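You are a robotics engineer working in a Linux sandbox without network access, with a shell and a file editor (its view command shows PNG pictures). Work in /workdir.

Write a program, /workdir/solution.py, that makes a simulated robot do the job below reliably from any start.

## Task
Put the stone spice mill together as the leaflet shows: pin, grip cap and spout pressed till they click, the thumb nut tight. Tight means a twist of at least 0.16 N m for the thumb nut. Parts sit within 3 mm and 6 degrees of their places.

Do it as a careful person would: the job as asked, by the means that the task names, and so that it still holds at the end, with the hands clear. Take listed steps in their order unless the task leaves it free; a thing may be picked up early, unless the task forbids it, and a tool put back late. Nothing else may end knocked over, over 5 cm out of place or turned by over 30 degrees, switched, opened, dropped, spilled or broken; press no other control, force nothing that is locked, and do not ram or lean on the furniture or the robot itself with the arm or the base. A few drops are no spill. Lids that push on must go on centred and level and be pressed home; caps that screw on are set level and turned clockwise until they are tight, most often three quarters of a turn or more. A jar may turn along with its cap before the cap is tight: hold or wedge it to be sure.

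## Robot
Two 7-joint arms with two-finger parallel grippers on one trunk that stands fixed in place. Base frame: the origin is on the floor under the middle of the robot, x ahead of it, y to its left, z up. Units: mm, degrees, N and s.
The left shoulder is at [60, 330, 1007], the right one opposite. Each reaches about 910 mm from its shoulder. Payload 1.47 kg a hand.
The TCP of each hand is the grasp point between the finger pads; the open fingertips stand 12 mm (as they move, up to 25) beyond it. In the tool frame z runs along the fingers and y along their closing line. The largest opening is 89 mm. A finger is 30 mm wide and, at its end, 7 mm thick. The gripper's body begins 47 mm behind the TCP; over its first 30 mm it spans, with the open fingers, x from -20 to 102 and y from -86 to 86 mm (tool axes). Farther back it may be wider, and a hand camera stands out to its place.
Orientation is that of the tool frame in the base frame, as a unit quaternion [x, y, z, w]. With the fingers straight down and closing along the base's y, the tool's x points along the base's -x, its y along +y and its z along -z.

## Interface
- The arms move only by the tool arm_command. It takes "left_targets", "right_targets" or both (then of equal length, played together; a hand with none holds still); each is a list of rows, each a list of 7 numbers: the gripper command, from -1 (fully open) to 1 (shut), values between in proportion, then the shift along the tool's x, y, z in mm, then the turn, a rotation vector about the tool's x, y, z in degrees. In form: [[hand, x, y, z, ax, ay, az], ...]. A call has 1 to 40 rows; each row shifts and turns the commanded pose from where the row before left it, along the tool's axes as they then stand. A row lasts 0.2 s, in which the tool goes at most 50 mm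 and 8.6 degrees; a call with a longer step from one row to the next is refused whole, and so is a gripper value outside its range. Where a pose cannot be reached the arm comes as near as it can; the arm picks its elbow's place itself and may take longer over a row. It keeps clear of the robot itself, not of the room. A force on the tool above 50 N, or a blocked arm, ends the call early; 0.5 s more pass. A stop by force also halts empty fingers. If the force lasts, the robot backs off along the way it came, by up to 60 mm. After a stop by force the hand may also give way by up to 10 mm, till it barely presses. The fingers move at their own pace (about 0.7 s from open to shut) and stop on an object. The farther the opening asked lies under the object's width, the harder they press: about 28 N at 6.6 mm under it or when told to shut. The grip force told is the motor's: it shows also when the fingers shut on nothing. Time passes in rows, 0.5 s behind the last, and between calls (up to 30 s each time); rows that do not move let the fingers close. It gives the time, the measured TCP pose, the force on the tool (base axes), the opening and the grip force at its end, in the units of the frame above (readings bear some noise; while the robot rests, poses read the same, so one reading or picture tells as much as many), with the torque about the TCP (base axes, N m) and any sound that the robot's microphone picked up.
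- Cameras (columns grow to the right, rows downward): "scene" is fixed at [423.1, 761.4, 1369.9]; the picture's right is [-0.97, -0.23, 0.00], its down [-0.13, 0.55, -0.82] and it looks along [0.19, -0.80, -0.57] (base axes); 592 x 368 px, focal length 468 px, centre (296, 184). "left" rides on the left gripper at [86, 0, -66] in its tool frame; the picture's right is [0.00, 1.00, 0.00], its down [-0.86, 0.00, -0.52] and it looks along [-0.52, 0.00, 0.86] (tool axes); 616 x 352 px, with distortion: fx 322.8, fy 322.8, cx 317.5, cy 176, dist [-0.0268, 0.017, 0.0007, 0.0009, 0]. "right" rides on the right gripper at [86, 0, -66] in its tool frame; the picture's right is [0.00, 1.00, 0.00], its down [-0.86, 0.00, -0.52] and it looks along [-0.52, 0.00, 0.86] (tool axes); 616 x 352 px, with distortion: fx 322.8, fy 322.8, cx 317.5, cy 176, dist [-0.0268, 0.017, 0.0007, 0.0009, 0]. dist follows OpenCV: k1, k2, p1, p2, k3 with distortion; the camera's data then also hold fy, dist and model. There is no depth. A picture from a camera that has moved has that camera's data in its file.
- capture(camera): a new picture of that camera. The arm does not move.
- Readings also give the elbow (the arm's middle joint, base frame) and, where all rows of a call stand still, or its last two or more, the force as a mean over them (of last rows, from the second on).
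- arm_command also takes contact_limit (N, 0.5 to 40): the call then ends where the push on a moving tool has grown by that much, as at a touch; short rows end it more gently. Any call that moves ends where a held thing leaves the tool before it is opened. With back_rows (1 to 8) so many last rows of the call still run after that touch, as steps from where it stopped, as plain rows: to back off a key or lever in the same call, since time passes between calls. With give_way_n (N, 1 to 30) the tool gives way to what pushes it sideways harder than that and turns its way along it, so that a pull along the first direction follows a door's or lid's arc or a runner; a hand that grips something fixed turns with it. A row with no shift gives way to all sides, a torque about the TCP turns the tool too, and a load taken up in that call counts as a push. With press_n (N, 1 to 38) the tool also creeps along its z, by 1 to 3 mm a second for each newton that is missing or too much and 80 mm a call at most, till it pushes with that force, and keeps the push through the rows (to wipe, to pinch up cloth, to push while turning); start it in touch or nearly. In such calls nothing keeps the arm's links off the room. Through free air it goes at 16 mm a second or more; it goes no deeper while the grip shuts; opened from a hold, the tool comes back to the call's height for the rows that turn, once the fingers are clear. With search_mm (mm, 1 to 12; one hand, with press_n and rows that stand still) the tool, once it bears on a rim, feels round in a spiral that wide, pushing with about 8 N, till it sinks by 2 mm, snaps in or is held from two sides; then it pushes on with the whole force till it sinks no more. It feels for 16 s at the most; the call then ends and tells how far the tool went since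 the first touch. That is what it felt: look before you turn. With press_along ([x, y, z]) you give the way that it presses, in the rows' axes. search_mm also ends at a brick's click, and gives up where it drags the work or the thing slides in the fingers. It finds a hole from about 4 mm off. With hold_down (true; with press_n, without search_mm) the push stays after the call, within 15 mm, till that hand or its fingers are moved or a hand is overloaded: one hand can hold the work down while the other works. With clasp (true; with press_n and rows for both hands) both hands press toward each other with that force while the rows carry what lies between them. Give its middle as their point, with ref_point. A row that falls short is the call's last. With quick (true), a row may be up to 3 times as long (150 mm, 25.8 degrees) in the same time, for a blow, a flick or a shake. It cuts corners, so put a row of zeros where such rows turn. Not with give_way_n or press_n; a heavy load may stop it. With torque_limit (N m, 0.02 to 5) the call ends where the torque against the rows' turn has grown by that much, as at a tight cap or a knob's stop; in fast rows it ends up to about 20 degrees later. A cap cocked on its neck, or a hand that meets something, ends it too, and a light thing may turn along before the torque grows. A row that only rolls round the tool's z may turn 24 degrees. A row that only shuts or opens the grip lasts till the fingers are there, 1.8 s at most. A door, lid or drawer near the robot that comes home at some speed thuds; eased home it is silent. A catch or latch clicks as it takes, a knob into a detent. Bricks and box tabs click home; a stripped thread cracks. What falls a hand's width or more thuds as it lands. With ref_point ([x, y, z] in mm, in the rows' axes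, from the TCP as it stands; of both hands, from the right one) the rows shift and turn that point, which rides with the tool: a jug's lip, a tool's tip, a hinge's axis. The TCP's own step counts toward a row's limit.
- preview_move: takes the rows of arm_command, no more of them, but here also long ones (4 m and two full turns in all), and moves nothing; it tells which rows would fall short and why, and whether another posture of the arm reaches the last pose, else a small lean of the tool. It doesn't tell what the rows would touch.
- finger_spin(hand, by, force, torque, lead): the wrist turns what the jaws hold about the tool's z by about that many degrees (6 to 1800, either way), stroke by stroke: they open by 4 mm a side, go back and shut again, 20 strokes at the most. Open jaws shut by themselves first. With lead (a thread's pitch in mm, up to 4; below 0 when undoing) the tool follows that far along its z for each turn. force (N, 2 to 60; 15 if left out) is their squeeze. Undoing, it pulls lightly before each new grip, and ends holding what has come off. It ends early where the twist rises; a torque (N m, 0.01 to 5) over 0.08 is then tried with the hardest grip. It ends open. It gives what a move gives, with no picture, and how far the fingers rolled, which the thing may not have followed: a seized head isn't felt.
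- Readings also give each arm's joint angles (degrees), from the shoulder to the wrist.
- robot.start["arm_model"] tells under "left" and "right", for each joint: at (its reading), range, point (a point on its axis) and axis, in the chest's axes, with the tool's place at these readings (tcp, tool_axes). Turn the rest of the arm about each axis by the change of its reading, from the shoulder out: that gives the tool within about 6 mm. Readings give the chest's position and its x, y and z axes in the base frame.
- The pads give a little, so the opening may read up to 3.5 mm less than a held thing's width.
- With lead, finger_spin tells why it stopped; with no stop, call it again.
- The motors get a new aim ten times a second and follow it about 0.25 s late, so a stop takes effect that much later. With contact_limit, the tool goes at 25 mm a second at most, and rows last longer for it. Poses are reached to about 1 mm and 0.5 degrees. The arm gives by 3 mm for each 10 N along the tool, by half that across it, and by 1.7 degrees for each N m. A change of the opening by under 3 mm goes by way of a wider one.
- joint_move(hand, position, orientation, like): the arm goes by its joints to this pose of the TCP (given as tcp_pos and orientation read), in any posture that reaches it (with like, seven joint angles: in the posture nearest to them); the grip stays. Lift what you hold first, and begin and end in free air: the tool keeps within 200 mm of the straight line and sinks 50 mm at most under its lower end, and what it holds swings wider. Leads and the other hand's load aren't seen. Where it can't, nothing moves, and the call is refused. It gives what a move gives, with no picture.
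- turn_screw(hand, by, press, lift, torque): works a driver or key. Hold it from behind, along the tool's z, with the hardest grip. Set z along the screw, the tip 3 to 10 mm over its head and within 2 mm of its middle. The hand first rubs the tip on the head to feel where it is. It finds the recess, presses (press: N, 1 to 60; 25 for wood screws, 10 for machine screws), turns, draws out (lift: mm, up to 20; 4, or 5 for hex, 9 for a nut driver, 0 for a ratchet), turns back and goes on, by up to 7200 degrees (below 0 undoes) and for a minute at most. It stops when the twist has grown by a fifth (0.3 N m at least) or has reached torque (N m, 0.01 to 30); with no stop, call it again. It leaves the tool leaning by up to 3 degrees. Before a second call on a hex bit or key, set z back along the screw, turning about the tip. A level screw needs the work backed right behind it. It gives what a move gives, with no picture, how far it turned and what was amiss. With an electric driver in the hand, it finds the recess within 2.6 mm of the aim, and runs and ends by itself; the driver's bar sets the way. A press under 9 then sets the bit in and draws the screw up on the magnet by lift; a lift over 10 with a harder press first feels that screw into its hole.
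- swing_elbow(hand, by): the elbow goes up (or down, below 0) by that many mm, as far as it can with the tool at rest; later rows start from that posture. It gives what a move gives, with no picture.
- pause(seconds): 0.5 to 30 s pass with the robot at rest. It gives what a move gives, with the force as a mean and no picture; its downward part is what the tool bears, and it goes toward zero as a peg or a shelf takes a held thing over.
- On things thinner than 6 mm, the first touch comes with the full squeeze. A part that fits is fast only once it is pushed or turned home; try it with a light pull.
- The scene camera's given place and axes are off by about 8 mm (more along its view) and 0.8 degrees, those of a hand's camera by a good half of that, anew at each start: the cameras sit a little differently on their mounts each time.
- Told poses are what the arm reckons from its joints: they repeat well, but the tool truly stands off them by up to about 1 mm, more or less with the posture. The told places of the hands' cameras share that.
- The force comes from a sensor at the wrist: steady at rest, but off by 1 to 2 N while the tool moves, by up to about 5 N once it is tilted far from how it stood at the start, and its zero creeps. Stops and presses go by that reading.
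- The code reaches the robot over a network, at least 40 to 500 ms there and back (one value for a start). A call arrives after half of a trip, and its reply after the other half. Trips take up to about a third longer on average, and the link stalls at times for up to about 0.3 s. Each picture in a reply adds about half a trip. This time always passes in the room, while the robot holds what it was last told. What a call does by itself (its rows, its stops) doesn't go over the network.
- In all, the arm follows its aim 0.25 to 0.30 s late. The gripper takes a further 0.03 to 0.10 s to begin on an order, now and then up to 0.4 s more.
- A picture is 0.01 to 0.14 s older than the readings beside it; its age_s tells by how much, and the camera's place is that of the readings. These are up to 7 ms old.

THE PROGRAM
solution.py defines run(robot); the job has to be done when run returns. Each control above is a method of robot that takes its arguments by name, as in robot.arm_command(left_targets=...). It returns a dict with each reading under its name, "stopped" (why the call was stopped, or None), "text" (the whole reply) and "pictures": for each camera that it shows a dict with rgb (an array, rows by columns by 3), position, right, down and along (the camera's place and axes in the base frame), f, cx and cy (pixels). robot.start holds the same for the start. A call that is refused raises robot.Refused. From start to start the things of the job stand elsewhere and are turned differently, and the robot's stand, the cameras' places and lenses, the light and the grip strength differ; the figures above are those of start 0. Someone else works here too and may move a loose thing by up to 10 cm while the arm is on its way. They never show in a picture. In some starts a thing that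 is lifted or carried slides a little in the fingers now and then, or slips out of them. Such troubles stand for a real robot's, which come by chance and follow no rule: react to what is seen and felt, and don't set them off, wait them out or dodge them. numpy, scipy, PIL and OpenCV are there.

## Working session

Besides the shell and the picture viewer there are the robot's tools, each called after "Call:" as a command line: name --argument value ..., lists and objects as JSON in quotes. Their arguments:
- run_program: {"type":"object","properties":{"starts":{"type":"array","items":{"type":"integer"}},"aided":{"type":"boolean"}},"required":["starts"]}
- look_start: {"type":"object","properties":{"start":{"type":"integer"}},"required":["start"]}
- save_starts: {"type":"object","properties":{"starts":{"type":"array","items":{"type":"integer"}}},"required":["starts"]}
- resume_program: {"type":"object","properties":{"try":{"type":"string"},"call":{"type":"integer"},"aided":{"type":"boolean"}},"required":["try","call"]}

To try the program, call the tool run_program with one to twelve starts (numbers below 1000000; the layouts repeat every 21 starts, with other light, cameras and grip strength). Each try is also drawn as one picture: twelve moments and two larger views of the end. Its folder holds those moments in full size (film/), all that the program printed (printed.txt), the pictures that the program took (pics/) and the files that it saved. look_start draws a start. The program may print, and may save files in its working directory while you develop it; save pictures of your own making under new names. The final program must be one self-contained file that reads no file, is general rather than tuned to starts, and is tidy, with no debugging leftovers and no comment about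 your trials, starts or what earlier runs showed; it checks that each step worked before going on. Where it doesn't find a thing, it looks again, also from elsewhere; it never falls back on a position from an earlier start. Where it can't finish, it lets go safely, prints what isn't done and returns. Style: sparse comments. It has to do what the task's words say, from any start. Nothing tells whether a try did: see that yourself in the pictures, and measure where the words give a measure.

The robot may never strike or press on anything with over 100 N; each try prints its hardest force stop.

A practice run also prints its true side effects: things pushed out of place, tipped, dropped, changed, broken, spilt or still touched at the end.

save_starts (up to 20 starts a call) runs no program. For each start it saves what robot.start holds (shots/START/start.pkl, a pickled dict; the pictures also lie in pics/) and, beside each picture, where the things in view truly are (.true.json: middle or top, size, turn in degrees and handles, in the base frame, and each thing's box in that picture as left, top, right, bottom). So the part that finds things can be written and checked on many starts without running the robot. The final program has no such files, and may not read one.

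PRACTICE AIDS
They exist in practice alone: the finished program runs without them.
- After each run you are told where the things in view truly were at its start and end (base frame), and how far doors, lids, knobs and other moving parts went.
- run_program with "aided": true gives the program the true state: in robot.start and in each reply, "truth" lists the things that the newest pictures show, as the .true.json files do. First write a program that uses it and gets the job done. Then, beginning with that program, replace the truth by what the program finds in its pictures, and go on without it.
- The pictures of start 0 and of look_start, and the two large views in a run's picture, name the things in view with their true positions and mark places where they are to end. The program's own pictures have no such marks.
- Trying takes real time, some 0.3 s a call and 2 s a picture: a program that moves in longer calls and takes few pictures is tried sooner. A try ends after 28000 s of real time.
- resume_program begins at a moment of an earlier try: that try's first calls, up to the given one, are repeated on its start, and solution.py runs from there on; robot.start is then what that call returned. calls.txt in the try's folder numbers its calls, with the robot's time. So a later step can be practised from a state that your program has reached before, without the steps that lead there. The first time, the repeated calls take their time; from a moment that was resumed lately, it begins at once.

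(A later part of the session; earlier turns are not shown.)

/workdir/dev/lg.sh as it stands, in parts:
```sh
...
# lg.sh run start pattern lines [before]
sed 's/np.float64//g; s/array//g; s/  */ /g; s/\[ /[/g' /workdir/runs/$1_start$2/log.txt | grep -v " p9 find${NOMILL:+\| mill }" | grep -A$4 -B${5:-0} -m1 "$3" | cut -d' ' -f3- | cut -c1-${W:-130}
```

```bash
cd /workdir/runs; for r in 020 021 022 023; do for d in ${r}_*; do [ -f $d/log.txt ] && { echo -n "$d: "; awk '/down sieve/{p=1} p{printf "%s | ", $0} /placed sieve/{p=0}' $d/log.txt | sed -E 's/ +/ /g' | grep -oE "(down sieve|felt|placed sieve) \[[^]]*\]( \[[^]]*\])?( 0\.[0-9]+)?" | tr '\n' ' ' | cut -c1-260; echo; }; done; done
```

```text
020_start44: down sieve [ 0.6 -0.6 0.9] [0.1 0.3 0.3] placed sieve [ 0.6 -0.8 -0.1] 0.56 

020_start45: down sieve [ 1. -0.6 6. ] [-0.3 0.2 0.1] felt [-2.2 -0.7 -1. ] [0. 0.3 1.4] placed sieve [-1.1 -0.5 0.1] 0.56 

020_start46: down sieve [0.5 0.1 0.9] [-0.7 -0.7 4.4] placed sieve [ 0.5 0.2 -1.2] 0.56 

020_start47: down sieve [-0.3 0.3 6.9] [0.5 0.3 0.1] felt [-0.7 -1. -0.1] [0.9 0.6 0.4] placed sieve [-0.6 -1.4 -2.8] 0.65 

020_start48: down sieve [0.9 0.1 1. ] [-0.5 -0.5 0.4] placed sieve [ 0.2 -0. -0.8] 0.62 

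020_start50: down sieve [0.3 0. 6.1] [-1. -0.7 1.1] felt [ 0.2 -1. -0.5] [-1.1 -0.5 1.1] placed sieve [ 0. -0. 1.4] 0.54 

020_start51: down sieve [ 0.1 -0.1 7.7] [-0.1 -0.3 1.2] felt [-3.2 -0.7 -1.5] [7.3 4.3 7.5] placed sieve [-1.3 -0.3 0.6] 0.51 

020_start52: down sieve [-0.2 0. 0.7] [-1.1 0. 0.5] placed sieve [-0.1 -0. -0.8] 0.58 

020_start53: down sieve [0.3 0.3 7.1] [-0.4 -0.3 -0.2] felt [-1.9 -3.1 0.3] [4.1 3. 5.5] placed sieve [-1.2 -2.9 -2.9] 0.63 

020_start54: down sieve [ 0.2 -0. 0.4] [ 0.2 -0.2 3.5] placed sieve [ 0.4 -0.1 -0.6] 0.61 

020_start55: down sieve [ 0.6 -0.7 5.7] [0.4 0. 0.4] felt [ 0.7 -1. -0.2] [0.2 0.5 0.7] placed sieve [ 0.1 -0. -0.9] 0.61 

020_start56: down sieve [-0.5 0.1 6.3] [-0.1 -0.4 -0.7] felt [-0.2 2.5 -1.3] [ 2.1 -0.2 2.6] placed sieve [ 0. 1.3 -0.2] 0.52 

021_start57: 
021_start58: down sieve [0.7 0.1 0.6] [-0.1 -0.1 0.9] placed sieve [ 0.7 0. -1. ] 0.51 

021_start59: down sieve [0.7 0.3 5.7] [0.1 1.2 1.3] felt [1. 0.6 0.3] [-0.5 0.7 2. ] placed sieve [0.5 0.3 0.4] 0.47 

021_start60: down sieve [-0.1 -0.1 1.3] [-0.2 1.1 -0.2] placed sieve [-0.1 -0.1 0.3] 0.52 

021_start61: down sieve [0.7 0.6 6. ] [-0.7 0.1 0.9] felt [-1.6 1.6 -0.7] [ 0.2 -0.3 0.4] placed sieve [-0.3 0. -0.7] 0.55 

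021_start62: down sieve [-0.5 0.2 6.1] [ 0.1 0.2 -1.3] felt [-1.7 -1.2 0.4] [0.5 1. 8.1] placed sieve [-0.6 -1.1 -0.7] 0.56 

021_start63: down sieve [ 0.4 -0.1 1.1] [0.7 0.3 1.1] placed sieve [ 0.1 -0. -1.1] 0.6 

021_start64: down sieve [0.8 0.9 1.7] [ 0.2 0.5 -0.1] placed sieve [ 0.4 0.4 -0.4] 0.56 

021_start67: down sieve [0.6 0.9 7.2] [ 0.5 -0.9 0.7] felt [-2.1 -0.9 1.1] [ 1.1 -0.3 1.2] placed sieve [-0.9 -0.6 -1.9] 0.55 

021_start71: down sieve [ 0.2 -0. 0.4] [-0.6 -0.6 4.6] placed sieve [-0.1 0.1 -0.1] 0.57 

021_start72: down sieve [ 0.4 0.8 -0.2] [-1.2 0.1 2.5] placed sieve [ 0.2 0.4 -1. ] 0.62 

021_start77: down sieve [0.8 0.1 7. ] [ 0.1 -1. 0.3] felt [ 0.4 -0.9 -0.3] [ 0. -1.5 0.4] placed sieve [ 0.3 -1.1 -1.3] 0.61 

022_start57: down sieve [ 0.5 -0.5 -1. ] [-1. 0.3 3.3] placed sieve [ 0.4 -0.3 -1.1] 0.51 

022_start65: down sieve [ 0.2 -0.3 -0.2] [-0.3 0.4 1.8] down sieve [ 0.5 0.3 -0. ] [-0.6 -0.2 3.7] placed sieve [ 0.7 0.2 -0.2] 0.49 

022_start68: down sieve [0.2 0.6 0.1] [-1. -0.3 1.8] down sieve [1.6 0.1 5.5] [-0.5 0. 0.8] felt [-2.8 1.1 -1.8] [ 0.1 -0.1 1.6] placed sieve [-2.5 1.2 -1.7] 0.55 

022_start69: down sieve [ 0.2 0.6 -0.1] [-0.4 0.1 0.4] down sieve [0.6 0. 8.9] [ 0.7 0.4 -0.1] felt [-2.2 -0.9 1.3] [1.3 0.2 1. ] placed sieve [-1.1 -0.6 1. ] 0.53 

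023_start66: down sieve [ 0.1 -0.4 9.5] [ 1. -0.2 0.4] felt [ 2.2 2.2 -1.2] [ 0.6 -0.4 1. ] placed sieve [-0.1 0.2 -0.6] 0.55 

023_start70: down sieve [0.5 0.1 0.8] [-1. -0.5 0.8] placed sieve [-0. -0.1 -0.5] 0.55 

023_start73: down sieve [1. 0.2 7.9] [ 0.5 -0.1 0.8] felt [-3.5 -0.6 4. ] [8. 1. 7.5] felt [-3.3 -3.4 4.6] [ 7.6 -0.9 6.8] felt [ 0.7 -2.2 0.8] [7.2 5.1 5.3] placed sieve [-0.6 -0.5 3.8] 0.42 

023_start74: down sieve [0.1 0.6 6.5] [-0.2 -0.2 0.9] felt [ 0.1 -4.2 0.2] [-0.2 0.1 0.7] placed sieve [ 0.1 -2.3 -3.4] 0.57 

023_start75: down sieve [-0.7 -0.2 0.2] [0.4 0.3 0.5] placed sieve [-0.6 -0.3 -0.6] 0.57 

023_start76: down sieve [0.9 0. 7.2] [-0.8 -0.8 0.7] felt [2.3 0. 0.5] [-0.6 -0.5 1.3] placed sieve [ 1.2 -0. 0.7] 0.4 

023_start78: 
023_start79: down sieve [-0.3 0.3 0.5] [-0.9 -1.2 4.2] placed sieve [-0.2 0.1 -0.7] 0.54 

023_start80: down sieve [-0.4 0.3 4.3] [-0.1 0.3 0.6] felt [ 0.8 -1.9 -1.3] [1.4 3.7 5.5] placed sieve [ 0.6 -0.9 2.2] 0.43 

023_start81: down sieve [-0.2 0.8 7.8] [ 0.4 -0.1 0.3] felt [-2.3 1.5 -0.2] [ 0.9 -1.8 8.7] placed sieve [-1.2 0.7 -0.6] 0.54 

023_start82: down sieve [0.7 0.3 6.2] [-0.3 -0.1 0.1] felt [-0.7 -0.1 -0.2] [0.4 0.6 0.3] placed sieve [ 0.1 -0. -1.3] 0.51 

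023_start83: down sieve [0.5 0.4 0.3] [-0.9 0. 3.5] placed sieve [ 0.4 0.2 -0.8] 0.6 
```

```bash
cd /workdir/dev; cat dbg.py; grep -n "search_mm" /workdir/runs/023_start73/trace.txt | tail -5 | cut -c1-250; tail -40 /workdir/runs/023_start73/trace.txt | head -24 | cut -c1-230
```

```text
import pickle as _pk, time as _tm
_N=[0]; _C=[0]; _TR={}; _T=[0.0]; _ON=[True]
_look=Hand.look
def _numbered(h):
    v=_look(h); v.shot=_N[0]-1; return v
Hand.look=_numbered
def NOTE(h,r): h.reply=r; _T[0]=r['time_s']
def TRACE(h, rows, opt):
    r=h.reply; _C[0]+=1
    extra=[l[:110] for l in r['text'].split('\n') if not l.startswith(('time_s','left_','right_','chest','left joints','right joints'))]
    opt={k:v for k,v in opt.items() if k!='press_along'}
    with open('trace.txt','a') as f:
        f.write(f"#{_C[0]} {r['time_s']:.1f} {h.name[0]} n{len(rows)} {opt} p{np.round(h.tool.p,1)} hd{h.tool.heading:.0f} ln{180-h.tool.tilt:.0f} miss{h.miss(h.aim):.1f} F{h.force} T{h.torque} w{h.width} g{r[h.name+'_grip_force']} q{h.joints.round().astype(int).tolist()} {extra}\n")
def LOG(*a):
    if not _ON[0]: return
    with open('trace.txt','a') as f: print('##',*a,file=f)
    with open('log.txt','a') as f: print(f'{_T[0]:.0f}s #{_C[0]} p{_N[0]-1}',*a,file=f)
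NAMES={'spice mill base':'base','top millstone':'stone','brass spacer':'spacer','drive bar':'bar','steel washer':'steel','leather washer':'leather','mill grip':'grip','flour cup':'cup','flour sieve':'sieve','pivot pin':'pin','thumb nut':'nut','grip cap':'cap','flour spout':'spout','parts rest':'rest','spice mill leaflet':'leaflet'}
def from_truth(T):
    out={}
    for t in T:
        n=NAMES.get(t['name'])
        if n:
            f=Frame([*t['centre'][:2],t['foot_top_z'][0]],spin(t['yaw']))
            if n=='base': f=f@Frame([-35,0,0])
            f.true_tilt=t.get('tilt'); f.mid=np.array(t['centre'],float); out[n]=f
    return out
def OFF(name,at):
    t=_TR.get(name)
    return '' if t is None else f'true{(t.p-at.p).round(1)}'+(f' yaw{wrap(t.yaw-at.yaw,KEYED[name]):.1f}' if name in KEYED else '')+(f' tilt{t.true_tilt}' if t.true_tilt else '')
def ERR(W): return {n:round(float(np.linalg.norm(_TR[n].p-a.p)),1) for n,a in W.things.items() if n in _TR and n!='leaflet'}
def SAVE(h,o):
    _C[0]+=1; _TR.update(from_truth(o.get('truth') or []))
    o=dict(o); o['mount']=(h.mount.p,h.mount.R); o['tint']=h.table_tint; W=h.world
    o['world']=({k:(f.p,f.R) for k,f in W.things.items()},W.corners,W.table_z,dict(W.carriers)); o['held']=h.part and (h.part,h.hold.p,h.hold.R)
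    P=dict(o['pictures'][h.name]); P['png']=cv2.imencode('.png',P.pop('rgb'))[1]; o['pictures']={h.name:P}
    o['last']={k:v for k,v in h.reply.items() if k not in('pictures','truth')}
    _pk.dump(o,open(f'p{_N[0]:03d}.pkl','wb')); _N[0]+=1
def XY(view,name,held):
    if name=='stone': f,q=fit_stone(view,held,4,6,())
    else: f=refine([view],name,held,[1.5,1.5,0,0,0,2*(name in KEYED)]); q=judge([view],name,f)[0]
    return f'xy{(f.p-held.p)[:2].round(1)} {q:.2f}'
def SHOT(v): return v.shot
def WHERE(job,name): return ''
def POSE(name,at):
    t=_TR.get(name)
    return '' if t is None or not hasattr(t,'mid') else f'true d{(t.mid-at@((SHAPES[name].low+SHAPES[name].high)/2)).round(1)} tilt{t.true_tilt}'
151:#107 331.7 r n5 {'press_n': 8, 'search_mm': 4} p[630.1  47.8 916.3] hd34 ln29 miss4.6 F[1.3 0.6 0.4] T[-0.03 -0.04 -0.01] w27.2 g28.1 q[46, 28, -14, 100, 15, 24, -11] ['the right tool went since the first touch: [-0.3, -0.3, -0.1]', 'stopped in r
256:#176 567.4 r n5 {'press_n': 8, 'search_mm': 2} p[589.3  38.9 888.8] hd34 ln22 miss68.4 F[0.6 0.2 1. ] T[0.01 0.06 0.01] w24.5 g28.6 q[29, 25, 7, 105, -6, 29, 5] ['the right tool went since the first touch: [2.1, -1.0, -68.2]', 'stopped in row 5 (
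325:#220 704.3 r n5 {'press_n': 8, 'search_mm': 4} p[658.3 -64.9 812.3] hd90 ln14 miss7.6 F[8.  1.  7.5] T[-0.1  -0.34  0.11] w54.7 g25.2 q[0, 44, 26, 86, -8, 47, -66] ['the right tool went since the first touch: [-3.9, -1.8, -3.1]']
327:#221 721.4 r n5 {'press_n': 8, 'search_mm': 4} p[658.5 -67.7 812.9] hd86 ln14 miss7.6 F[ 7.6 -0.9  6.8] T[-0.19 -0.34  0.12] w54.4 g24.3 q[1, 44, 25, 86, -7, 47, -63] ['the right tool went since the first touch: [0.3, -2.9, 0.4]']
329:#222 738.5 r n5 {'press_n': 8, 'search_mm': 4} p[662.5 -66.5 809.1] hd82 ln16 miss11.2 F[7.2 5.1 5.3] T[ 0.28 -0.31  0.08] w54.4 g24.8 q[0, 47, 26, 83, -4, 50, -61] ['the right tool went since the first touch: [3.8, 0.9, -3.7]']
#212 670.7 r n21 {} p[ 626.6 -174.6  790.1] hd15 ln14 miss1.5 F[ 0.3 -0.2  0.4] T[0.05 0.04 0.01] w70.0 g0.1 q[11, 29, 4, 114, -5, 23, 4] []
##  pick sieve [0.4 0.1 0. ] 0.0 0.4 true[-1.8 -1.  -0.8]
#214 674.2 r n10 {'contact_limit': 3} p[ 628.4 -174.8  762.3] hd15 ln14 miss0.6 F[0.2 0.1 0. ] T[0.01 0.   0.01] w70.0 g0.1 q[12, 33, 4, 114, -5, 20, 4] []
#215 676.1 r n3 {} p[ 628.3 -174.7  762.5] hd15 ln14 miss0.2 F[0.2 0.1 0. ] T[0.01 0.   0.01] w56.1 g28.4 q[12, 33, 4, 114, -5, 20, 4] []
##  shut 56.1 [ 0.  -0.1 -0.1] [0.2 0.1 0. ]
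#216 678.0 r n5 {} p[ 628.3 -174.9  784.2] hd15 ln14 miss0.5 F[ 0.3  0.1 -0.2] T[ 0.    0.03 -0.01] w56.1 g28.0 q[11, 30, 4, 114, -5, 22, 4] []
#217 682.5 r n17 {} p[662.  -64.2 837.3] hd89 ln14 miss0.9 F[-0.1  0.  -0.2] T[ 0.02 -0.05  0.  ] w56.1 g28.1 q[0, 44, 27, 83, -6, 52, -65] []
##  held sieve [-0.  -0.1  1.8] 0.28 0.28 true[ 0.1 -2.3 -0.6] xy[0.1 0.3] 0.32
##  mill [-0.3 -0.4 -0.1] 0.1 0.57 true[0.4 0.4 0.7] yaw-0.4
##  on cup [ 0.3 -0.1  0. ] 0.41 true[ 0.3 -1.2  0.7]
#219 686.8 r n15 {'contact_limit': 5} p[662.8 -64.1 816.2] hd89 ln14 miss10.6 F[ 0.5 -0.1  0.8] T[0.01 0.03 0.02] w56.1 g27.4 q[1, 46, 26, 83, -7, 50, -66] ['stopped in row 11 (right hand): the force on the tool changed by as much
##  down sieve [1.  0.2 7.9] [ 0.5 -0.1  0.8] False
#220 704.3 r n5 {'press_n': 8, 'search_mm': 4} p[658.3 -64.9 812.3] hd90 ln14 miss7.6 F[8.  1.  7.5] T[-0.1  -0.34  0.11] w54.7 g25.2 q[0, 44, 26, 86, -8, 47, -66] ['the right tool went since the first touch: [-3.9, -1.8, -3.1]']
##  felt [-3.5 -0.6  4. ] [8.  1.  7.5] False
#221 721.4 r n5 {'press_n': 8, 'search_mm': 4} p[658.5 -67.7 812.9] hd86 ln14 miss7.6 F[ 7.6 -0.9  6.8] T[-0.19 -0.34  0.12] w54.4 g24.3 q[1, 44, 25, 86, -7, 47, -63] ['the right tool went since the first touch: [0.3, -2.9, 0.4]']
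##  felt [-3.3 -3.4  4.6] [ 7.6 -0.9  6.8] False
#222 738.5 r n5 {'press_n': 8, 'search_mm': 4} p[662.5 -66.5 809.1] hd82 ln16 miss11.2 F[7.2 5.1 5.3] T[ 0.28 -0.31  0.08] w54.4 g24.8 q[0, 47, 26, 83, -4, 50, -61] ['the right tool went since the first touch: [3.8, 0.9, -3.7]']
##  felt [ 0.7 -2.2  0.8] [7.2 5.1 5.3] False
#223 741.0 r n7 {} p[658.3 -70.2 833.8] hd82 ln16 miss10.7 F[-0.1 -0.2 -0.1] T[ 0.05 -0.04  0.  ] w66.6 g0.0 q[0, 44, 26, 82, -3, 54, -60] []
##  mill [0.1 0.  0.3] -0.2 0.53 true[0.2 0.3 0.3] yaw-0.2
##  placed sieve [-0.6 -0.5  3.8] 0.42 true[ 0.5 -1.1 -0.9] tilt8
## plan spout 4.7 spout (('right', 2, 7, 0), -66) None False
#225 749.3 r n29 {} p[ 719.8 -171.7  788.8] hd-52 ln7 miss0.7 F[ 0.2 -0.1  0.1] T[0.04 0.02 0.01] w51.7 g0.0 q[22, 51, -10, 72, 1, 55, 67] []
##  pick spout [ 0.  -2.6  0. ] -0.3 0.54 true[ 0.2  0.3 -0.8] yaw-0.1
```

```bash
cd /workdir/dev; cat lib.py; cat t37.py; sed -n 1,273p 20_sight.py | grep -n "def \|^class " 
```

```text
import os,glob,pickle,json,sys,time
_d=os.path.dirname(os.path.abspath(__file__))
for _f in sorted(glob.glob(_d+'/[0-9][0-9]_*.py')): exec(compile(open(_f).read(),_f,'exec'))
exec(open(_d+'/dbg.py').read())
from off import show
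_ON[0]=False
np.set_printoptions(precision=2,suppress=True,linewidth=170)
NOMINAL=Frame([86,0,-66],Rotation.from_matrix(np.array([[0,1,0],[-0.8563,0,-0.5165],[-0.5165,0,0.8563]]).T).as_matrix())
BA=json.load(open(_d+'/ba.json'))
try: CAL=json.load(open(_d+'/cal.json'))
except Exception: CAL=BA
class FH:
    def __init__(s,name,cal=None):
        s.name=name; s.part=None; s.mount=NOMINAL if cal is None else NOMINAL@Frame(cal[3:6],turn(cal[:3]))
def load(f,hand=None,own=False):
    f=sorted(glob.glob(f))[0]; o=pickle.load(open(f,'rb')); n=list(o['pictures'])[0]; P=dict(o['pictures'][n]); P['rgb']=cv2.imdecode(P['png'],1)
    s=f.split('start')[1].split('/')[0]; h=hand or FH(n,CAL.get(s+n)); l=o['last']
    if own or (hand is None and s+n not in CAL): h.mount=Frame(*o['mount'])
    h.tool=Frame(l[n+'_tcp_pos'],Rotation.from_quat(l[n+'_orientation']).as_matrix()); h.width=float(l[n+'_gripper_width'])
    v=View(P,h); v.truth=from_truth(o.get('truth',[])); v.o=o; v.file=f; return v
def draw(v,items,sc=2,box=None,gamma=.8):
    im=(255*(v.rgb[...,::-1]/255)**gamma).astype(np.uint8); uvs=[]
    for it in items:
        uvs.append(it if isinstance(it,np.ndarray) else v.project(it[1]@v.outline(*it)[0]))
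    if box is None: x0,y0,x1,y1=0,0,*v.size
    else:
        c=np.vstack(uvs[:1]); c=(c.min(0)+c.max(0))/2 if len(c) else v.size/2
        x0,y0=np.clip(np.round(c-box).astype(int),0,np.maximum(v.size-2*box,0)); x1,y1=x0+2*box,y0+2*box
    im=cv2.resize(im[y0:y1,x0:x1],None,fx=sc,fy=sc,interpolation=cv2.INTER_CUBIC)
    for k,uv in enumerate(uvs):
        for u in np.round((uv-[x0,y0]+.5)*sc-.5).astype(int):
            if 0<=u[0]<im.shape[1]-1 and 0<=u[1]<im.shape[0]-1: im[u[1]:u[1]+2,u[0]:u[0]+2]=[(0,255,0),(255,0,255),(255,255,0),(0,0,255)][k%4]
    return im
def pic(run,s,k):
    """A saved picture of a job run, with the world as the program knew it."""
    f=glob.glob(f'/workdir/runs/{run:03d}_start{s}/p{k:03d}.pkl')[0]; v=load(f,own=True); o=v.o; v.hand.table_tint=o['tint']
    th,c,z,car=o['world']; W=Scene(z); W.corners=c; W.things={n:Frame(*x) for n,x in th.items()}; W.carriers=dict(car)
    v.held=o['held'] and (o['held'][0],v.tool@Frame(*o['held'][1:])); return v,W
TR=_TR
from lib import *
ims=[]
for s,k,n in ((78,35,'nut'),(78,36,'nut'),(78,39,'nut'),(78,40,'nut'),(78,41,'nut'),(73,50,'sieve'),(73,51,'sieve'),(73,54,'sieve')):
    v,W=pic(23,s,k)
    at=v.held[1] if v.held and v.held[0]==n else W.things.get(n) or Frame([443.4,60.3,730])
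    ims.append(cv2.resize(draw(v,[(SHAPES[n],at)],sc=3,box=60 if n=='nut' else 100),(360,360)))
cv2.imwrite('/tmp/m.png',np.vstack([np.hstack(ims[:4]),np.hstack(ims[4:])]))
3:class Shape:
6:    def __init__(self, *pieces, cuts=(), step=1.5):
38:    def raster(piece, grow):
45:    def inside(self, points):
57:    def hides(self, points, eye):
69:    def edges(self, eye):
86:def stations(a, b, step):
91:def tube(inner, outer, top, foot=0, x=0, y=0):
96:def finger_shape(width):
103:class View:
106:    def __init__(self, picture, hand):
116:    def eye(self):
119:    def bend(self, flat):
126:    def project(self, points, eye=None):
130:    def ground(self, pixels, z):
139:    def within(self, pixels, margin=3):
142:    def sample(self, image, pixels):
147:    def clear(self, points, screens=()):
154:    def trace(self, at, points, tangents):
160:    def outline(self, shape, at, screens=()):
166:    def snap(self, pixels, normals, reach):
183:    def grain(self):
191:    def slide(self, pixels, normals, reach):
201:    def tone(self, name):
213:    def tint(self):
217:    def fingers(self):
221:    def ignore_load(self):
227:    def taken(self, screens):
234:    def cover(self, bodies, grow=0):
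244:def window(image, low, high):
253:def swell(mask, by):
258:def moved(at, change, pivot=None):
263:def solve(residuals, spreads):
```

```bash
cd /workdir/dev; sed -n 1,302p 10_geom.py
```

```text
"""Assembles the stone spice mill in the order of its leaflet."""
import re
from collections import Counter, namedtuple
from contextlib import suppress
from functools import cached_property, lru_cache
from itertools import combinations, product
from operator import itemgetter

import cv2
import numpy as np
from scipy.spatial.transform import Rotation

UP, LEVEL = np.array([0.0, 0.0, 1.0]), np.array([1.0, 1.0, 0.0])
FULL_OPEN = 89.0
EASY_SPAN, FULL_SPAN = 638.0, 645.0
STILL = [0.0] * 6
first = itemgetter(0)

# Solids are upright prisms: x, y, half length, half width, corner radius (below 0: a thin ring), top.
# Each thing's origin is the middle of its foot; the mill's is on its pivot, x toward the spout.
SOLIDS = {
    "base": [(35, 0, 125, 90, 0, 17.5), (0, 0, 0, 0, 86, 82), (0, 0, 0, 0, -84.2, 100), (0, 0, 0, 0, 62, 104), (118, 0, 0, 0, 31, 22.5)],
    "rest": [(0, 0, 95, 20, 0, 6), (-75, 0, 20, 20, 0, 26), (-5, 0, 6, 20, 0, 13), (60, 0, 6, 20, 0, 13)],
    "pin": [(0, 0, 0, 0, 5, 76)],
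    "spacer": [(0, 0, 0, 0, 10, 16)],
    "stone": [(0, 0, 0, 0, 60, 26.5), (0, -45, 0, 0, 4, 97)],
    "bar": [(0, 0, 30, 7.3, 0, 20)],
    "steel": [(0, 0, 0, 0, 13, 4)],
    "nut": [(0, 0, 0, 0, 13.5, 19)],
    "leather": [(0, 0, 0, 0, 13, 5)],
    "grip": [(0, 0, 0, 0, 11, 55)],
    "cap": [(0, 0, 0, 0, 11, 19)],
    "cup": [(0, 0, 0, 0, 26, 36)],
    "sieve": [(0, 0, 0, 0, 28, 21)],
    "spout": [(0, 0, 24.5, 19, 0, 18)],
    "leaflet": [(0, 12.5 * k, 210, 8, 0, 22 * k + 14) for k in range(13)],
}

# The leaflet's steps: what a part goes on, its place there, and how far it goes down to that place.
SEATS = {
    "pin": ("base", (0, 0, 82), 22), "spacer": ("base", (0, 0, 104), 54), "stone": ("base", (0, 0, 104), 54),
    "bar": ("base", (0, 0, 120), 38), "steel": ("base", (0, 0, 140), 18), "nut": ("base", (0, 0, 152), 6),
    "leather": ("stone", (0, -45, 26.4), 71), "grip": ("stone", (0, -45, 31.2), 66), "cap": ("stone", (0, -45, 87), 10),
    "cup": ("base", (118, 0, 18), 5), "sieve": ("cup", (0, 0, 29.2), 7), "spout": ("base", (90, 0, 82), 18),
}
ON_REST = {"pin": (-75, 0, 5), "steel": (-5, 0, 13), "leather": (60, 0, 13)}
KEYED = {"base": 360, "rest": 360, "stone": 360, "bar": 180, "spout": 360}
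TITLES = {
    "pin": "pivot pin", "spacer": "brass spacer", "stone": "top stone", "bar": "drive bar", "steel": "steel washer",
    "nut": "thumb nut", "leather": "leather washer", "grip": "mill grip", "cap": "grip cap", "cup": "flour cup",
    "sieve": "flour sieve", "spout": "flour spout", "base": "mill", "rest": "parts rest", "leaflet": "leaflet",
}

# Ways to hold a part: its width, the place of the fingertips on it, the headings allowed, and a penalty.
ANY, LENGTHWISE = None, (0, 180)
HOLDS = {
    "pin": [(10, (0, 0, 31), ANY, 0), (10, (0, 0, 45), ANY, 3)],
    "spacer": [(19.5, (0, 0, 3.5), ANY, 0), (19.5, (0, 0, 9), ANY, 8)],
    "stone": [(8, (0, -45, z), (off, off + 180), abs(off) / 5 + (z > 40)) for z in (38, 55) for off in (0, 8, -8, 15, -15)],
    "bar": [(14.5, (0, 0, 13), LENGTHWISE, 0), (60, (0, 0, 13), (90, 270), 4)],
    "steel": [(26, (0, 0, -2.5), ANY, 0), (26, (0, 0, 1.2), ANY, 8)],
    "nut": [(27, (0, 0, 5), ANY, 0), (27, (0, 0, 10), ANY, 8)],
    "leather": [(26, (0, 0, -2.5), ANY, 0), (26, (0, 0, 1.2), ANY, 8)],
    "grip": [(22, (0, 0, 22), ANY, 0), (22, (0, 0, 42), ANY, 3)],
    "cap": [(22, (0, 0, 3.5), ANY, 0), (22, (0, 0, 8), ANY, 8)],
    "cup": [(52, (0, 0, 14), ANY, 0), (52, (0, 0, 22), ANY, 1), (52, (0, 0, 28), ANY, 4)],
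    "sieve": [(56, (0, 0, 8), ANY, 0), (56, (0, 0, 13), ANY, 2)],
    "spout": [(38, (x, 0, z), LENGTHWISE, (x - 8) / 4 + (z > 4)) for x in (8, 13, 18, 22) for z in (4, 9)],
}


def unit(v):
    v = np.asarray(v, float)
    return v / np.linalg.norm(v, axis=-1, keepdims=True)


def wrap(angle, period=360):
    return (angle + period / 2) % period - period / 2


def spin(degrees):
    c, s = np.cos(np.radians(degrees)), np.sin(np.radians(degrees))
    return np.array([[c, -s, 0], [s, c, 0], [0, 0, 1]])


def turn(vector):
    return cv2.Rodrigues(np.radians(np.asarray(vector, float)))[0]


def turn_of(matrix):
    return Rotation.from_matrix(matrix).as_rotvec(degrees=True)


def attitude(heading, lean):
    """Fingers down, leaning toward the heading, with the camera ahead of them."""
    c, s = np.cos(np.radians(lean)), np.sin(np.radians(lean))
    return spin(heading) @ np.array([[c, 0, s], [0, -1, 0], [s, 0, -c]])


class Frame:
    def __init__(self, p=(0, 0, 0), R=np.eye(3)):
        self.p, self.R = np.array(p, float), R

    def __matmul__(self, other):
        if isinstance(other, Frame):
            return Frame(self.R @ other.p + self.p, self.R @ other.R)
        return np.asarray(other, float) @ self.R.T + self.p

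    def __add__(self, shift):
        return Frame(self.p + shift, self.R)

    def __sub__(self, shift):
        return Frame(self.p - shift, self.R)

    @property
    def inverse(self):
        return Frame(-self.R.T @ self.p, self.R.T)

    @property
    def yaw(self):
        return np.degrees(np.arctan2(self.R[1, 0], self.R[0, 0]))

    @property
    def heading(self):
        return np.degrees(np.arctan2(self.R[0, 1], -self.R[1, 1]))

    @property
    def tilt(self):
        return float(np.degrees(np.arccos(np.clip(self.R[2, 2], -1, 1))))


def fingertip(width):
    return np.sqrt(54.7 ** 2 - (width / 2 - 9.5) ** 2) - 30


def hand_boxes(width):
    """One half of the hand in tool axes: x, y and z ranges, the room it needs, a sampling step."""
    y, tip = width / 2, fingertip(width)
    return [
        (-15.5, 15.5, y, y + 6.5, tip - 38.5, tip, 0, 4),
        (-8, 8, y + 6.5, y + 13, tip - 42, tip - 6, 0.5, 6),
        (-14, 14, y + 2, y + 19, -48, tip - 38, 1.5, 7),
        (-8, 8, y + 17, y + 34, -70, tip - 48, 2, 8),
        (-8, 8, y + 32, y + 50, -80, tip - 57, 2, 9),
        (-28, 28, 0, 53, -80, -44, 3, 8),
        (-37, 37, 0, 53, -190, -80, 6, 16),
        (-58, -30, 0, 25, -117, -80, 4, 9),
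        (74, 110, 0, 14, -98, -62, 5, 10),
    ]


@lru_cache(maxsize=None)
def hand_balls(width):
    balls = []
    for *ranges, room, step in hand_boxes(width):
        lo, hi = np.array(ranges[0::2]), np.array(ranges[1::2])
        axes = [np.linspace(a, b, int(np.ceil((b - a) / step)) + 1) for a, b in zip(lo, hi)]
        grid = np.stack(np.meshgrid(*axes), -1).reshape(-1, 3)
        grid = grid[(np.isclose(grid, lo) | np.isclose(grid, hi)).any(1)]
        if room == 0:
            grid[(abs(grid[:, 0]) > 15) & (grid[:, 2] > hi[2] - 1)] *= [0.93, 1, (hi[2] - 1.1) / hi[2]]
        balls += [np.c_[grid * [1, side, 1], np.full(len(grid), room)] for side in (1, -1)]
    return np.vstack(balls)


@lru_cache(maxsize=None)
def part_balls(name):
    rings = []
    for x, y, hx, hy, r, top in SOLIDS[name]:
        r, a = abs(r), np.radians(np.arange(5, 360, 10 if abs(r) > 20 else 30))
        corners = np.array([(hx, hy), (-hx, hy), (-hx, -hy), (hx, -hy)])
        ring = r * np.c_[np.cos(a), np.sin(a)] if r else np.vstack([corners, *map(stations, corners, np.roll(corners, 1, 0), [10] * 4)])
        rings += [np.c_[ring + [x, y], np.full(len(ring), z), np.full(len(ring), 5)] for z in (-8, top)]
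    return np.vstack(rings)


def wrist_of(tool, shoulder):
    """The wrist's middle, the point where it meets the tool's axis, and its joint's axis."""
    z = tool.R[:, 2]
    foot = tool.p - 247 * z
    out = unit((foot - shoulder) * LEVEL) + 0.3 * UP
    out = unit(out - z * (out @ z))
    return foot - 76 * out, foot, np.cross(z, out)


def arm_balls(tool, shoulder):
    wrist, foot, across = wrist_of(tool, shoulder)
    back = unit(shoulder - wrist)
    z = tool.R[:, 2]
    return np.array([[*(foot + 40 * z), 48], [*foot, 52], [*wrist, 72], [*(wrist + 50 * across), 66],
                     [*(wrist - 50 * across), 66], [*(wrist + 80 * back), 62], [*(wrist + 160 * back), 55]])


class World:
    """The things on the table, by name, and how far a hand stays from them."""

    def __init__(self, table_z):
        self.table_z = table_z
        self.things, self.carriers, self.last_seen = {}, {}, {}
        self.corners = None

    def inset(self, points):
        """How far places lie inside the table's edge."""
        sides = (self.corners - np.roll(self.corners, 1, 0))[:2]
        offsets = (np.asarray(points)[..., :2] - self.corners.mean(0)) @ unit(sides).T
        return (np.linalg.norm(sides, axis=1) / 2 - np.abs(offsets)).min(-1)

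    def riders(self, name):
        return [rider for part, carrier in self.carriers.items() if carrier == name for rider in (part, *self.riders(part))]

    def put(self, name, at):
        """Gives a thing a new frame; what sits on it moves along."""
        change = at @ self.things.get(name, at).inverse
        self.things.update({rider: change @ self.things[rider] for rider in self.riders(name)})
        self.things[name] = at

    def take(self, name):
        self.carriers.pop(name, None)
        self.last_seen[name] = self.things.pop(name).p

    def seat(self, name):
        carrier, place, _ = SEATS[name]
        if carrier not in self.things:
            return None
        at = self.things[carrier] @ Frame(place)
        if name == "bar" and "stone" in self.things:
            stone = self.things["stone"]
            return Frame(at.p + np.clip(stone.p - at.p, -0.4, 0.4) * LEVEL, stone.R)
        return at

    def solids_of(self, name):
        """A thing's prisms: x, y, yaw, half length, half width, corner radius, top."""
        at = self.things[name]
        if at.tilt > 6 and name not in ("leaflet", "stone"):
            points = at @ SHAPES[name].points
            (x, y), (length, width), yaw = cv2.minAreaRect(points[:, :2].astype(np.float32))
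            return [(x, y, np.radians(yaw), length / 2, width / 2, 1, points[:, 2].max() + 1)]
        at = Frame(at.p, spin(at.yaw)) if name == "leaflet" else at
        return [(*(at @ [x, y, top / 2])[:2], np.radians(at.yaw), hx, hy, r, (at @ [x, y, top])[2])
                for x, y, hx, hy, r, top in SOLIDS[name]]

    def sides(self):
        """The table's edges that face away from the robot: their middles, outward directions and lengths."""
        for a, b in () if self.corners is None else zip(self.corners, np.roll(self.corners, 1, 0)):
            out = unit((a + b) / 2 - self.corners.mean(0))
            if out @ (a + b) > 0:
                yield (a + b) / 2, out, np.linalg.norm(a - b)

    def solids(self, skip=()):
        """The prisms of the things, and of the room beyond the table, where unknown things may stand."""
        known = [solid for name in self.things if name not in skip for solid in self.solids_of(name)]
        beyond = [(*middle + (margin + 150) * out, np.arctan2(out[1], out[0]), 150, length / 2, 0, self.table_z + height)
                  for middle, out, length in self.sides() for margin, height in ((42, 35), (58, 140))]
        return np.array(known + beyond, float).reshape(-1, 7)

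    def side_gap(self, point, solids):
        return min((outside(point[None], solid)[0] for solid in solids), default=np.inf)

    def gap(self, balls, solids):
        floor = balls[:, 2] - balls[:, 3]
        least = floor.min() - self.table_z
        solids = solids[solids[:, 6] + 25 > floor.min()]
        if not len(solids):
            return least
        balls = balls[floor < solids[:, 6].max() + 25]
        middle = (balls[:, :2].max(0) + balls[:, :2].min(0)) / 2
        span = (np.hypot(*(balls[:, :2] - middle).T) + balls[:, 3]).max() + 25
        near = np.hypot(*(solids[:, :2] - middle).T) < span + np.hypot(solids[:, 3], solids[:, 4]) + abs(solids[:, 5])
        for solid in solids[near]:
            side, over = outside(balls, solid), balls[:, 2] - solid[6]
            apart = np.where((side > 0) & (over > 0), np.hypot(side, over), np.maximum(side, over))
            least = min(least, (apart - balls[:, 3]).min())
        return least


def outside(points, solid):
    """The level distance of points from a prism's side."""
    x, y, yaw, hx, hy, r, _ = solid
    dx, dy, c, s = points[:, 0] - x, points[:, 1] - y, np.cos(yaw), np.sin(yaw)
    u, v = np.abs(c * dx + s * dy) - hx, np.abs(c * dy - s * dx) - hy
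    apart = np.hypot(np.maximum(u, 0), np.maximum(v, 0)) + np.minimum(np.maximum(u, v), 0) - abs(r)
    return apart if r >= 0 else abs(apart) - 1.8


def carried(frame, balls):
    return np.c_[frame @ balls[:, :3], balls[:, 3]]


def grasp_at(point, width, heading, lean, shallow=False):
    """The tool's pose whose pads cover the upright line through a point, and reach down to that point."""
    R = attitude(heading, lean)
    corner = R @ [-12, 0, fingertip(width) - 3.5] - 3.5 * UP
    ahead = np.interp(lean, [0, 5, 10, 20, 45], [12, 3, 1.5, 1, 1] if shallow else [12, 11, 7, 4, 2])
    if lean < 0:
        corner, ahead = corner + 24 * R[:, 0], -np.interp(-lean, [0, 5, 10, 20, 45], [12, 11, 7, 4, 2])
    return Frame(point - ahead * spin(heading)[:, 0] - corner, R)


def centred(hold, planned, point):
    """A part's frame in the tool once the pads have squared it and pushed it to their middle."""
    R = turn(np.degrees(np.cross(hold.R @ planned.R[1], [0, 1, 0]))) @ hold.R
    return Frame((hold @ point) * [1, 0, 1] - R @ point, R)
```

```bash
cd /workdir/runs/023_start78; grep -n "" trace.txt | sed -n '150,260p' | sed -E 's/np.float64//g; s/array//g; s/  */ /g; s/ F\[[^]]*\] T\[[^]]*\]//' | grep -v "mill \[" | cut -c1-175
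```

```text
150:#109 287.9 l n3 {} p[475.4 37. 766.7] hd-121 ln35 miss0.7 w27.9 g28.0 q[32, 31, -10, 114, 51, 54, -136] []
151:## shut 27.9 [ 0.4 -0.5 0.2] [-1.2 -1.5 1.5]
152:#110 289.5 l n5 {} p[474.9 36.9 788.1] hd-121 ln35 miss1.0 w27.9 g28.1 q[32, 28, -10, 114, 50, 56, -134] []
153:#111 294.6 l n22 {} p[452.6 51.6 782.4] hd-36 ln7 miss0.9 w27.9 g27.5 q[70, 28, -37, 117, 22, 49, -16] []
154:## held nut [0. 0. 1.2] 0.31 0.27 true[-0.6 1.1 -9.6] tilt48 xy[-0.6 0.4] 0.30
155:#113 297.2 l n11 {'contact_limit': 3} p[452.6 51.4 761.1] hd-36 ln7 miss5.4 w27.9 g27.9 q[69, 31, -35, 118, 24, 46, -17] ['stopped in row 9 (left hand): the force on the t
156:## aside nut 3 [0.6 0.3 0.9] [-0.5 -0.1 0.6]
157:#114 299.4 l n7 {} p[452.7 52.1 793.9] hd-36 ln7 miss0.9 w38.1 g0.0 q[70, 27, -37, 118, 20, 50, -14] []
158:#115 302.8 l n14 {} p[384.2 99.6 959.4] hd-35 ln31 miss1.2 w88.9 g0.0 q[62, -36, -30, 158, -37, 26, 26] []
159:## glimpse nut [([443., 60., 738.]), ([428., 172., 738.])]
160:#117 305.8 l n10 {} p[329.3 17.8 860.4] hd-35 ln31 miss1.7 w88.9 g0.1 q[46, -10, -4, 157, -65, 5, 71] []
161:#119 308.5 l n10 {} p[442.7 183.1 859.4] hd-35 ln31 miss1.7 w88.9 g0.0 q[68, -16, -61, 162, -38, -1, 8] []
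162:## checked nut 0.6 [443.4 60.3 729.9] 0 true d[ 0.6 -0.3 3.7] tilt43 wide 37
163:## plan nut 0.2 nut (('left', 0, 14, 0), 5) None False
164:#121 314.5 l n17 {} p[ 348.3 399.7 1029.1] hd0 ln10 miss2.5 w88.9 g0.0 q[37, -59, -35, 144, -32, 80, 18] []
165:#122 316.3 l n0 {'joint_move': 1} p[ 349.9 399.5 1030.2] hd-0 ln10 miss2.3 w88.9 g0.1 q[-13, -45, -2, 146, 1, 69, -15] []
166:#123 320.9 l n20 {} p[445.7 60. 790. ] hd-30 ln14 miss2.5 w41.1 g0.0 q[10, 14, 23, 140, -24, 14, 24] []
167:## pick nut [ 2.2 -1.3 0. ] 0.0 0.39 true[-1.6 0.9 -6.9] tilt43
168:#125 323.7 l n10 {'contact_limit': 3} p[446.2 58. 761.2] hd-30 ln14 miss1.1 w41.1 g0.0 q[15, 19, 16, 139, -31, 10, 30] []
169:#126 325.3 l n3 {} p[446.1 57.9 761.3] hd-30 ln14 miss0.8 w29.3 g27.8 q[15, 19, 16, 139, -31, 10, 30] []
170:## shut 29.3 [-0.1 -0.8 -0.4] [-0.6 0.6 0.1]
171:#127 326.9 l n5 {} p[446. 58.3 783.4] hd-30 ln14 miss0.5 w29.3 g28.0 q[11, 15, 21, 140, -26, 13, 25] []
172:#128 331.8 l n21 {} p[694.9 88.9 941.7] hd-40 ln14 miss2.4 w27.9 g28.4 q[1, 35, 26, 80, -12, 54, -14] []
173:## held nut [ 0. 0. -0.9] 0.33 0.3 true[-1.3 1.5 -8.3] tilt43 xy[ 0.5 -0.2] 0.34
175:#130 335.2 l n14 {'contact_limit': 5} p[695.1 86.9 919.1] hd-40 ln14 miss8.8 w27.9 g27.9 q[1, 36, 25, 82, -12, 51, -14] ['stopped in row 12 (left hand): the force on the t
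176:## down nut [ 0.4 -0.4 5.9] [-0.4 0.3 0.6] False
177:#131 345.9 l n5 {'press_n': 8, 'search_mm': 4} p[699.9 97.5 912.5] hd-40 ln15 miss14.3 w27.3 g27.8 q[0, 37, 25, 83, -11, 50, -16] ['the left tool went since the first touc
178:## felt [ 5.2 10.2 -0.7] [-0.5 0.7 0.5] False
179:#132 348.1 l n7 {} p[699.7 97.1 943.5] hd-40 ln15 miss0.6 w39.2 g0.0 q[0, 35, 26, 80, -10, 54, -16] []
181:## placed nut [-0. -0. 1.8] 0.03 true[ -8.7 43.4 -21.6] tilt180
182:## TROUBLE nut the thumb nut is not where it should be 
183:#134 350.3 l n6 {} p[699.8 97.4 989.5] hd-40 ln15 miss0.4 w39.2 g0.1 q[0, 34, 26, 74, -10, 61, -16] []
184:#135 353.1 l n11 {} p[ 617.5 115.3 1062.5] hd-21 ln31 miss1.4 w39.2 g0.1 q[-4, 2, 26, 112, -2, 36, 1] []
185:## mill found 0.65 [0.8 0.8 0.3] true[-1.3 -0.4 0.1] yaw-0.4
186:#137 357.9 l n6 {} p[627.9 112. 999.8] hd-21 ln31 miss1.2 w88.4 g0.1 q[-3, 7, 25, 116, -7, 26, 4] []
187:## glimpse nut [([687., 132., 869.])]
188:#139 364.0 l n9 {} p[589.8 57.9 899.7] hd-18 ln31 miss0.8 w88.4 g0.0 q[8, 15, 18, 123, -34, 14, 38] []
189:#141 366.9 l n11 {} p[650.6 248.3 860.2] hd-17 ln31 miss0.8 w88.4 g0.2 q[-22, 21, 28, 125, -16, 6, 0] []
190:## checked nut 0.25 [685.8 131.5 877.2] 180 true d[-0.8 -0.5 0.2] tilt180 wide 44
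191:#143 375.1 l n10 {} p[592.6 19.7 899.8] hd-21 ln31 miss0.6 w88.4 g0.0 q[12, 18, 18, 118, -34, 16, 37] []
192:#145 378.1 l n11 {} p[664. 205.7 980.4] hd-21 ln31 miss0.7 w88.9 g0.0 q[-12, 10, 24, 115, 3, 25, -13] []
193:## checked nut 0.31 [686.2 132.2 877.2] 180 true d[-1.2 -1.2 0.2] tilt180 wide 44
194:#147 385.4 l n9 {} p[498.5 180.4 959.7] hd-19 ln31 miss0.8 w88.9 g0.1 q[-9, -19, 30, 148, 24, 19, -18] []
195:## glimpse nut []
196:#149 390.8 l n12 {} p[762.3 189.7 960. ] hd-12 ln31 miss1.0 w88.9 g0.1 q[-9, 32, 25, 90, -23, 31, 14] []
197:## glimpse nut []
198:#151 395.8 l n10 {} p[748.1 -55.8 959.5] hd-29 ln31 miss0.6 w88.9 g0.1 q[14, 49, 26, 62, -26, 43, 12] []
199:## glimpse nut []
200:#153 400.6 l n15 {} p[639.4 303.1 960.5] hd-3 ln31 miss0.9 w88.9 g0.1 q[-23, 5, 26, 126, -6, 19, 4] []
201:## glimpse nut [([686., 137., 869.])]
202:#155 406.1 l n13 {} p[490. -62. 959.8] hd-43 ln31 miss0.9 w88.4 g0.2 q[0, 7, 42, 125, -12, 19, 8] []
203:## glimpse nut []
204:#157 412.1 l n14 {} p[841.2 87.3 960.4] hd-18 ln31 miss1.0 w88.4 g0.0 q[8, 59, 23, 43, -24, 50, 8] []
205:## glimpse nut []
206:#159 417.4 l n17 {} p[366.5 61.7 958.6] hd-42 ln31 miss2.3 w88.4 g0.0 q[7, -35, 37, 156, 44, 28, -32] []
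207:## glimpse nut [([353., -43., 764.])]
208:#161 422.1 l n12 {} p[231.4 -49.5 860.2] hd-52 ln31 miss1.0 w88.9 g0.1 q[10, -18, 71, 158, 51, 1, -19] []
209:#163 426.9 l n20 {} p[ 350.8 399.1 1030.6] hd-0 ln10 miss1.7 w88.9 g0.1 q[-18, -45, 2, 146, 4, 69, -18] []
210:#164 431.5 l n20 {} p[387.6 73.3 859. ] hd-52 ln31 miss1.5 w88.4 g0.0 q[38, -9, 8, 156, 66, 5, -71] []
211:## checked nut 0.18 [341.5 -12.6 764.3] 90 true d[338.4 150.2 104.7] tilt180 wide 55
212:#166 438.8 l n19 {} p[ 350.6 400.6 1030.2] hd-0 ln10 miss1.2 w88.9 g0.1 q[-18, -45, 2, 146, 4, 69, -18] []
213:#167 442.0 r n13 {} p[ 595.9 -244.5 1001.4] hd9 ln31 miss1.6 w88.4 g0.0 q[-4, -6, 13, 130, 3, 24, -2] []
214:## glimpse nut []
215:## plan nut 66.3 nut (('left', 10, 49, (0.0)), 68) (([449., 74., 747.]), 103) False
216:#169 451.3 r n12 {} p[ 349.2 -399.2 1028.5] hd-0 ln10 miss2.0 w88.4 g0.0 q[-13, -45, -2, 147, 1, 69, -14] []
217:#170 455.9 l n20 {} p[679.3 123. 918.4] hd50 ln49 miss2.1 w40.7 g0.1 q[-105, -52, 120, 91, -7, 47, 86] []
218:## pick nut [-1.2 -0.3 0. ] 6.0 0.53 true d[-0. -0.9 0.2] tilt180
219:#172 458.9 l n11 {'contact_limit': 3} p[679.5 123.6 892.5] hd56 ln49 miss0.9 w40.7 g0.0 q[-108, -57, 121, 86, -3, 52, 90] []
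220:#173 460.5 l n3 {} p[678.9 124.6 892.8] hd56 ln49 miss1.6 w27.3 g28.1 q[-108, -57, 121, 86, -3, 52, 89] []
221:## shut 27.3 [-0.5 1. 0.9] [-2.1 3.6 0. ]
222:#174 462.1 l n5 {} p[679.6 123.5 914.1] hd56 ln49 miss0.4 w27.3 g28.0 q[-108, -55, 121, 85, -5, 54, 89] []
223:#175 470.8 l n40 {} p[460. 68.6 780.8] hd-33 ln28 miss1.9 w27.3 g28.0 q[-122, -42, 148, 94, 19, 78, -14] []
224:#176 471.6 l n1 {} p[460. 68.6 780.9] hd-33 ln28 miss1.9 w27.3 g28.0 q[-122, -42, 148, 94, 19, 78, -14] []
225:## held nut [-0. -0. -0.1] 0.43 0.42 true[ -6.1 4.2 -20.1] tilt103 xy[ 0.3 -0.4] 0.46
226:#178 474.4 l n10 {'contact_limit': 3} p[458.9 66.9 759.7] hd-33 ln28 miss4.4 w27.3 g27.6 q[-121, -45, 148, 94, 20, 76, -14] ['stopped in row 10 (left hand): the force on t
227:## aside nut 103 [-0.6 -0.2 0.2] [-0.1 -1.2 0.6]
228:#179 476.8 l n8 {} p[458.6 66.8 803.3] hd-34 ln28 miss0.8 w37.6 g0.2 q[-120, -41, 146, 94, 19, 81, -14] []
229:#180 481.4 l n20 {} p[ 350.5 399.7 1030.6] hd-0 ln10 miss1.2 w37.6 g0.0 q[-142, 59, 145, 144, -33, 80, 18] []
230:#181 485.3 l n0 {'joint_move': 1} p[ 350.2 399.7 1029.7] hd-0 ln10 miss1.2 w37.6 g0.0 q[-13, -45, -2, 146, 1, 69, -15] []
231:#182 488.7 l n14 {} p[390.6 113.3 959.1] hd-33 ln31 miss1.6 w88.9 g0.0 q[17, -34, 19, 160, 24, 23, -17] []
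232:## glimpse nut [([443., 77., 738.]), ([350., -33., 764.]), ([426., 187., 738.])]
233:#184 492.7 l n10 {} p[330.6 32.3 860.3] hd-33 ln31 miss1.0 w88.9 g0.0 q[8, -17, 50, 164, 20, -1, 6] []
234:#186 495.2 l n9 {} p[439.4 199.8 860.2] hd-33 ln31 miss1.2 w88.9 g0.1 q[50, -15, -28, 164, 31, -1, -44] []
235:## checked nut 0.68 [452.6 70.9 743.3] 90 true d[-1.6 0.5 0.7] tilt90 wide 61
236:## plan nut 33.3 nut (('left', 2, 49, (-0.0)), 1) (([444., 67., 733.]), 20) False
237:#188 504.2 l n10 {} p[437.5 80.8 797.8] hd-33 ln49 miss0.6 w40.7 g0.1 q[165, -40, -126, 158, 22, -60, -37] []
238:## pick nut [-0.7 -0.6 0. ] -0.1 0.46 true d[-0.9 1.2 0.7] tilt90
239:#190 507.0 l n10 {'contact_limit': 3} p[436.6 79.6 766.7] hd-33 ln49 miss0.9 w40.7 g0.2 q[164, -53, -127, 155, 20, -67, -45] []
240:#191 508.4 l n3 {} p[436.7 79.5 766.9] hd-33 ln49 miss0.8 w27.3 g27.7 q[164, -53, -127, 155, 20, -67, -45] []
241:## shut 27.3 [ 0.2 -0.8 0.5] [-0.7 1.4 0.7]
242:#192 510.0 l n5 {} p[436.6 79.7 787.9] hd-33 ln49 miss0.9 w27.3 g28.0 q[162, -48, -122, 157, 24, -64, -44] []
243:#193 512.8 l n15 {} p[452.4 64. 787.8] hd-34 ln6 miss26.1 w27.3 g27.4 q[175, -87, -90, 86, 97, -95, -133] ['left hand out of reach, approached as far as the arm can: row 1
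244:#194 513.6 l n5 {} p[452.2 65.4 787.5] hd-34 ln6 miss26.8 w27.3 g27.6 q[175, -87, -90, 86, 97, -95, -133] ['left hand out of reach, approached as far as the arm can: row 1
245:## TROUBLE nut the left hand fell short 
246:#195 515.5 l n10 {} p[451.5 66.9 855. ] hd-34 ln6 miss22.8 w27.3 g27.9 q[176, -77, -91, 84, 108, -95, -135] ['left hand out of reach, approached as far as the arm can: row
247:#196 517.8 l n7 {} p[452.6 62.4 805.3] hd-34 ln6 miss2.1 w27.3 g28.0 q[176, -85, -89, 85, 100, -95, -133] []
248:#197 521.4 l n15 {'contact_limit': 3.0} p[452.5 62.6 762.5] hd-34 ln6 miss2.6 w27.3 g27.7 q[175, -92, -89, 86, 93, -95, -133] ['stopped in row 15 (left hand): the force on
249:## put down nut [-0.7 1.6 -0.7] [-0.5 -0.5 0.2]
250:#198 523.8 l n8 {} p[452.2 62.3 804.3] hd-34 ln6 miss0.5 w37.2 g0.0 q[176, -85, -89, 85, 99, -95, -133] []
251:#199 524.8 l n18 {} p[451.3 64.9 860.6] hd-34 ln6 miss426.3 w37.2 g0.0 q[175, -76, -90, 84, 108, -95, -134] ['left hand out of reach, approached as far as the arm can: row
252:## TROUBLE nut the left hand did not get out of the way 
253:#200 526.2 l n10 {} p[449.9 66.3 893.8] hd-34 ln5 miss57.4 w37.2 g0.2 q[175, -71, -91, 82, 113, -95, -136] ['left hand out of reach, approached as far as the arm can: row 
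254:#201 527.0 l n16 {} p[449. 68.7 916.2] hd-34 ln5 miss401.2 w37.2 g0.1 q[175, -67, -92, 81, 117, -94, -138] ['left hand out of reach, approached as far as the arm can: row 
255:## TROUBLE nut the left hand did not get out of the way 
256:#202 528.2 l n9 {} p[448. 70.4 937.1] hd-34 ln5 miss53.0 w37.2 g0.1 q[175, -64, -93, 79, 120, -95, -140] ['left hand out of reach, approached as far as the arm can: row 3 
257:#203 529.0 l n15 {} p[447.4 71.2 948.5] hd-34 ln5 miss389.5 w37.2 g0.0 q[176, -62, -94, 78, 122, -95, -141] ['left hand out of reach, approached as far as the arm can: row
258:## TROUBLE nut the left hand did not get out of the way 
259:#204 530.0 l n6 {} p[446.6 72.8 958.6] hd-34 ln5 miss31.4 w37.2 g0.1 q[176, -60, -95, 77, 124, -95, -142] ['left hand out of reach, approached as far as the arm can: row 2
260:#205 530.8 l n14 {} p[446.1 73.8 970. ] hd-34 ln4 miss382.3 w37.2 g0.0 q[176, -58, -96, 76, 126, -95, -143] ['left hand out of reach, approached as far as the arm can: row
```

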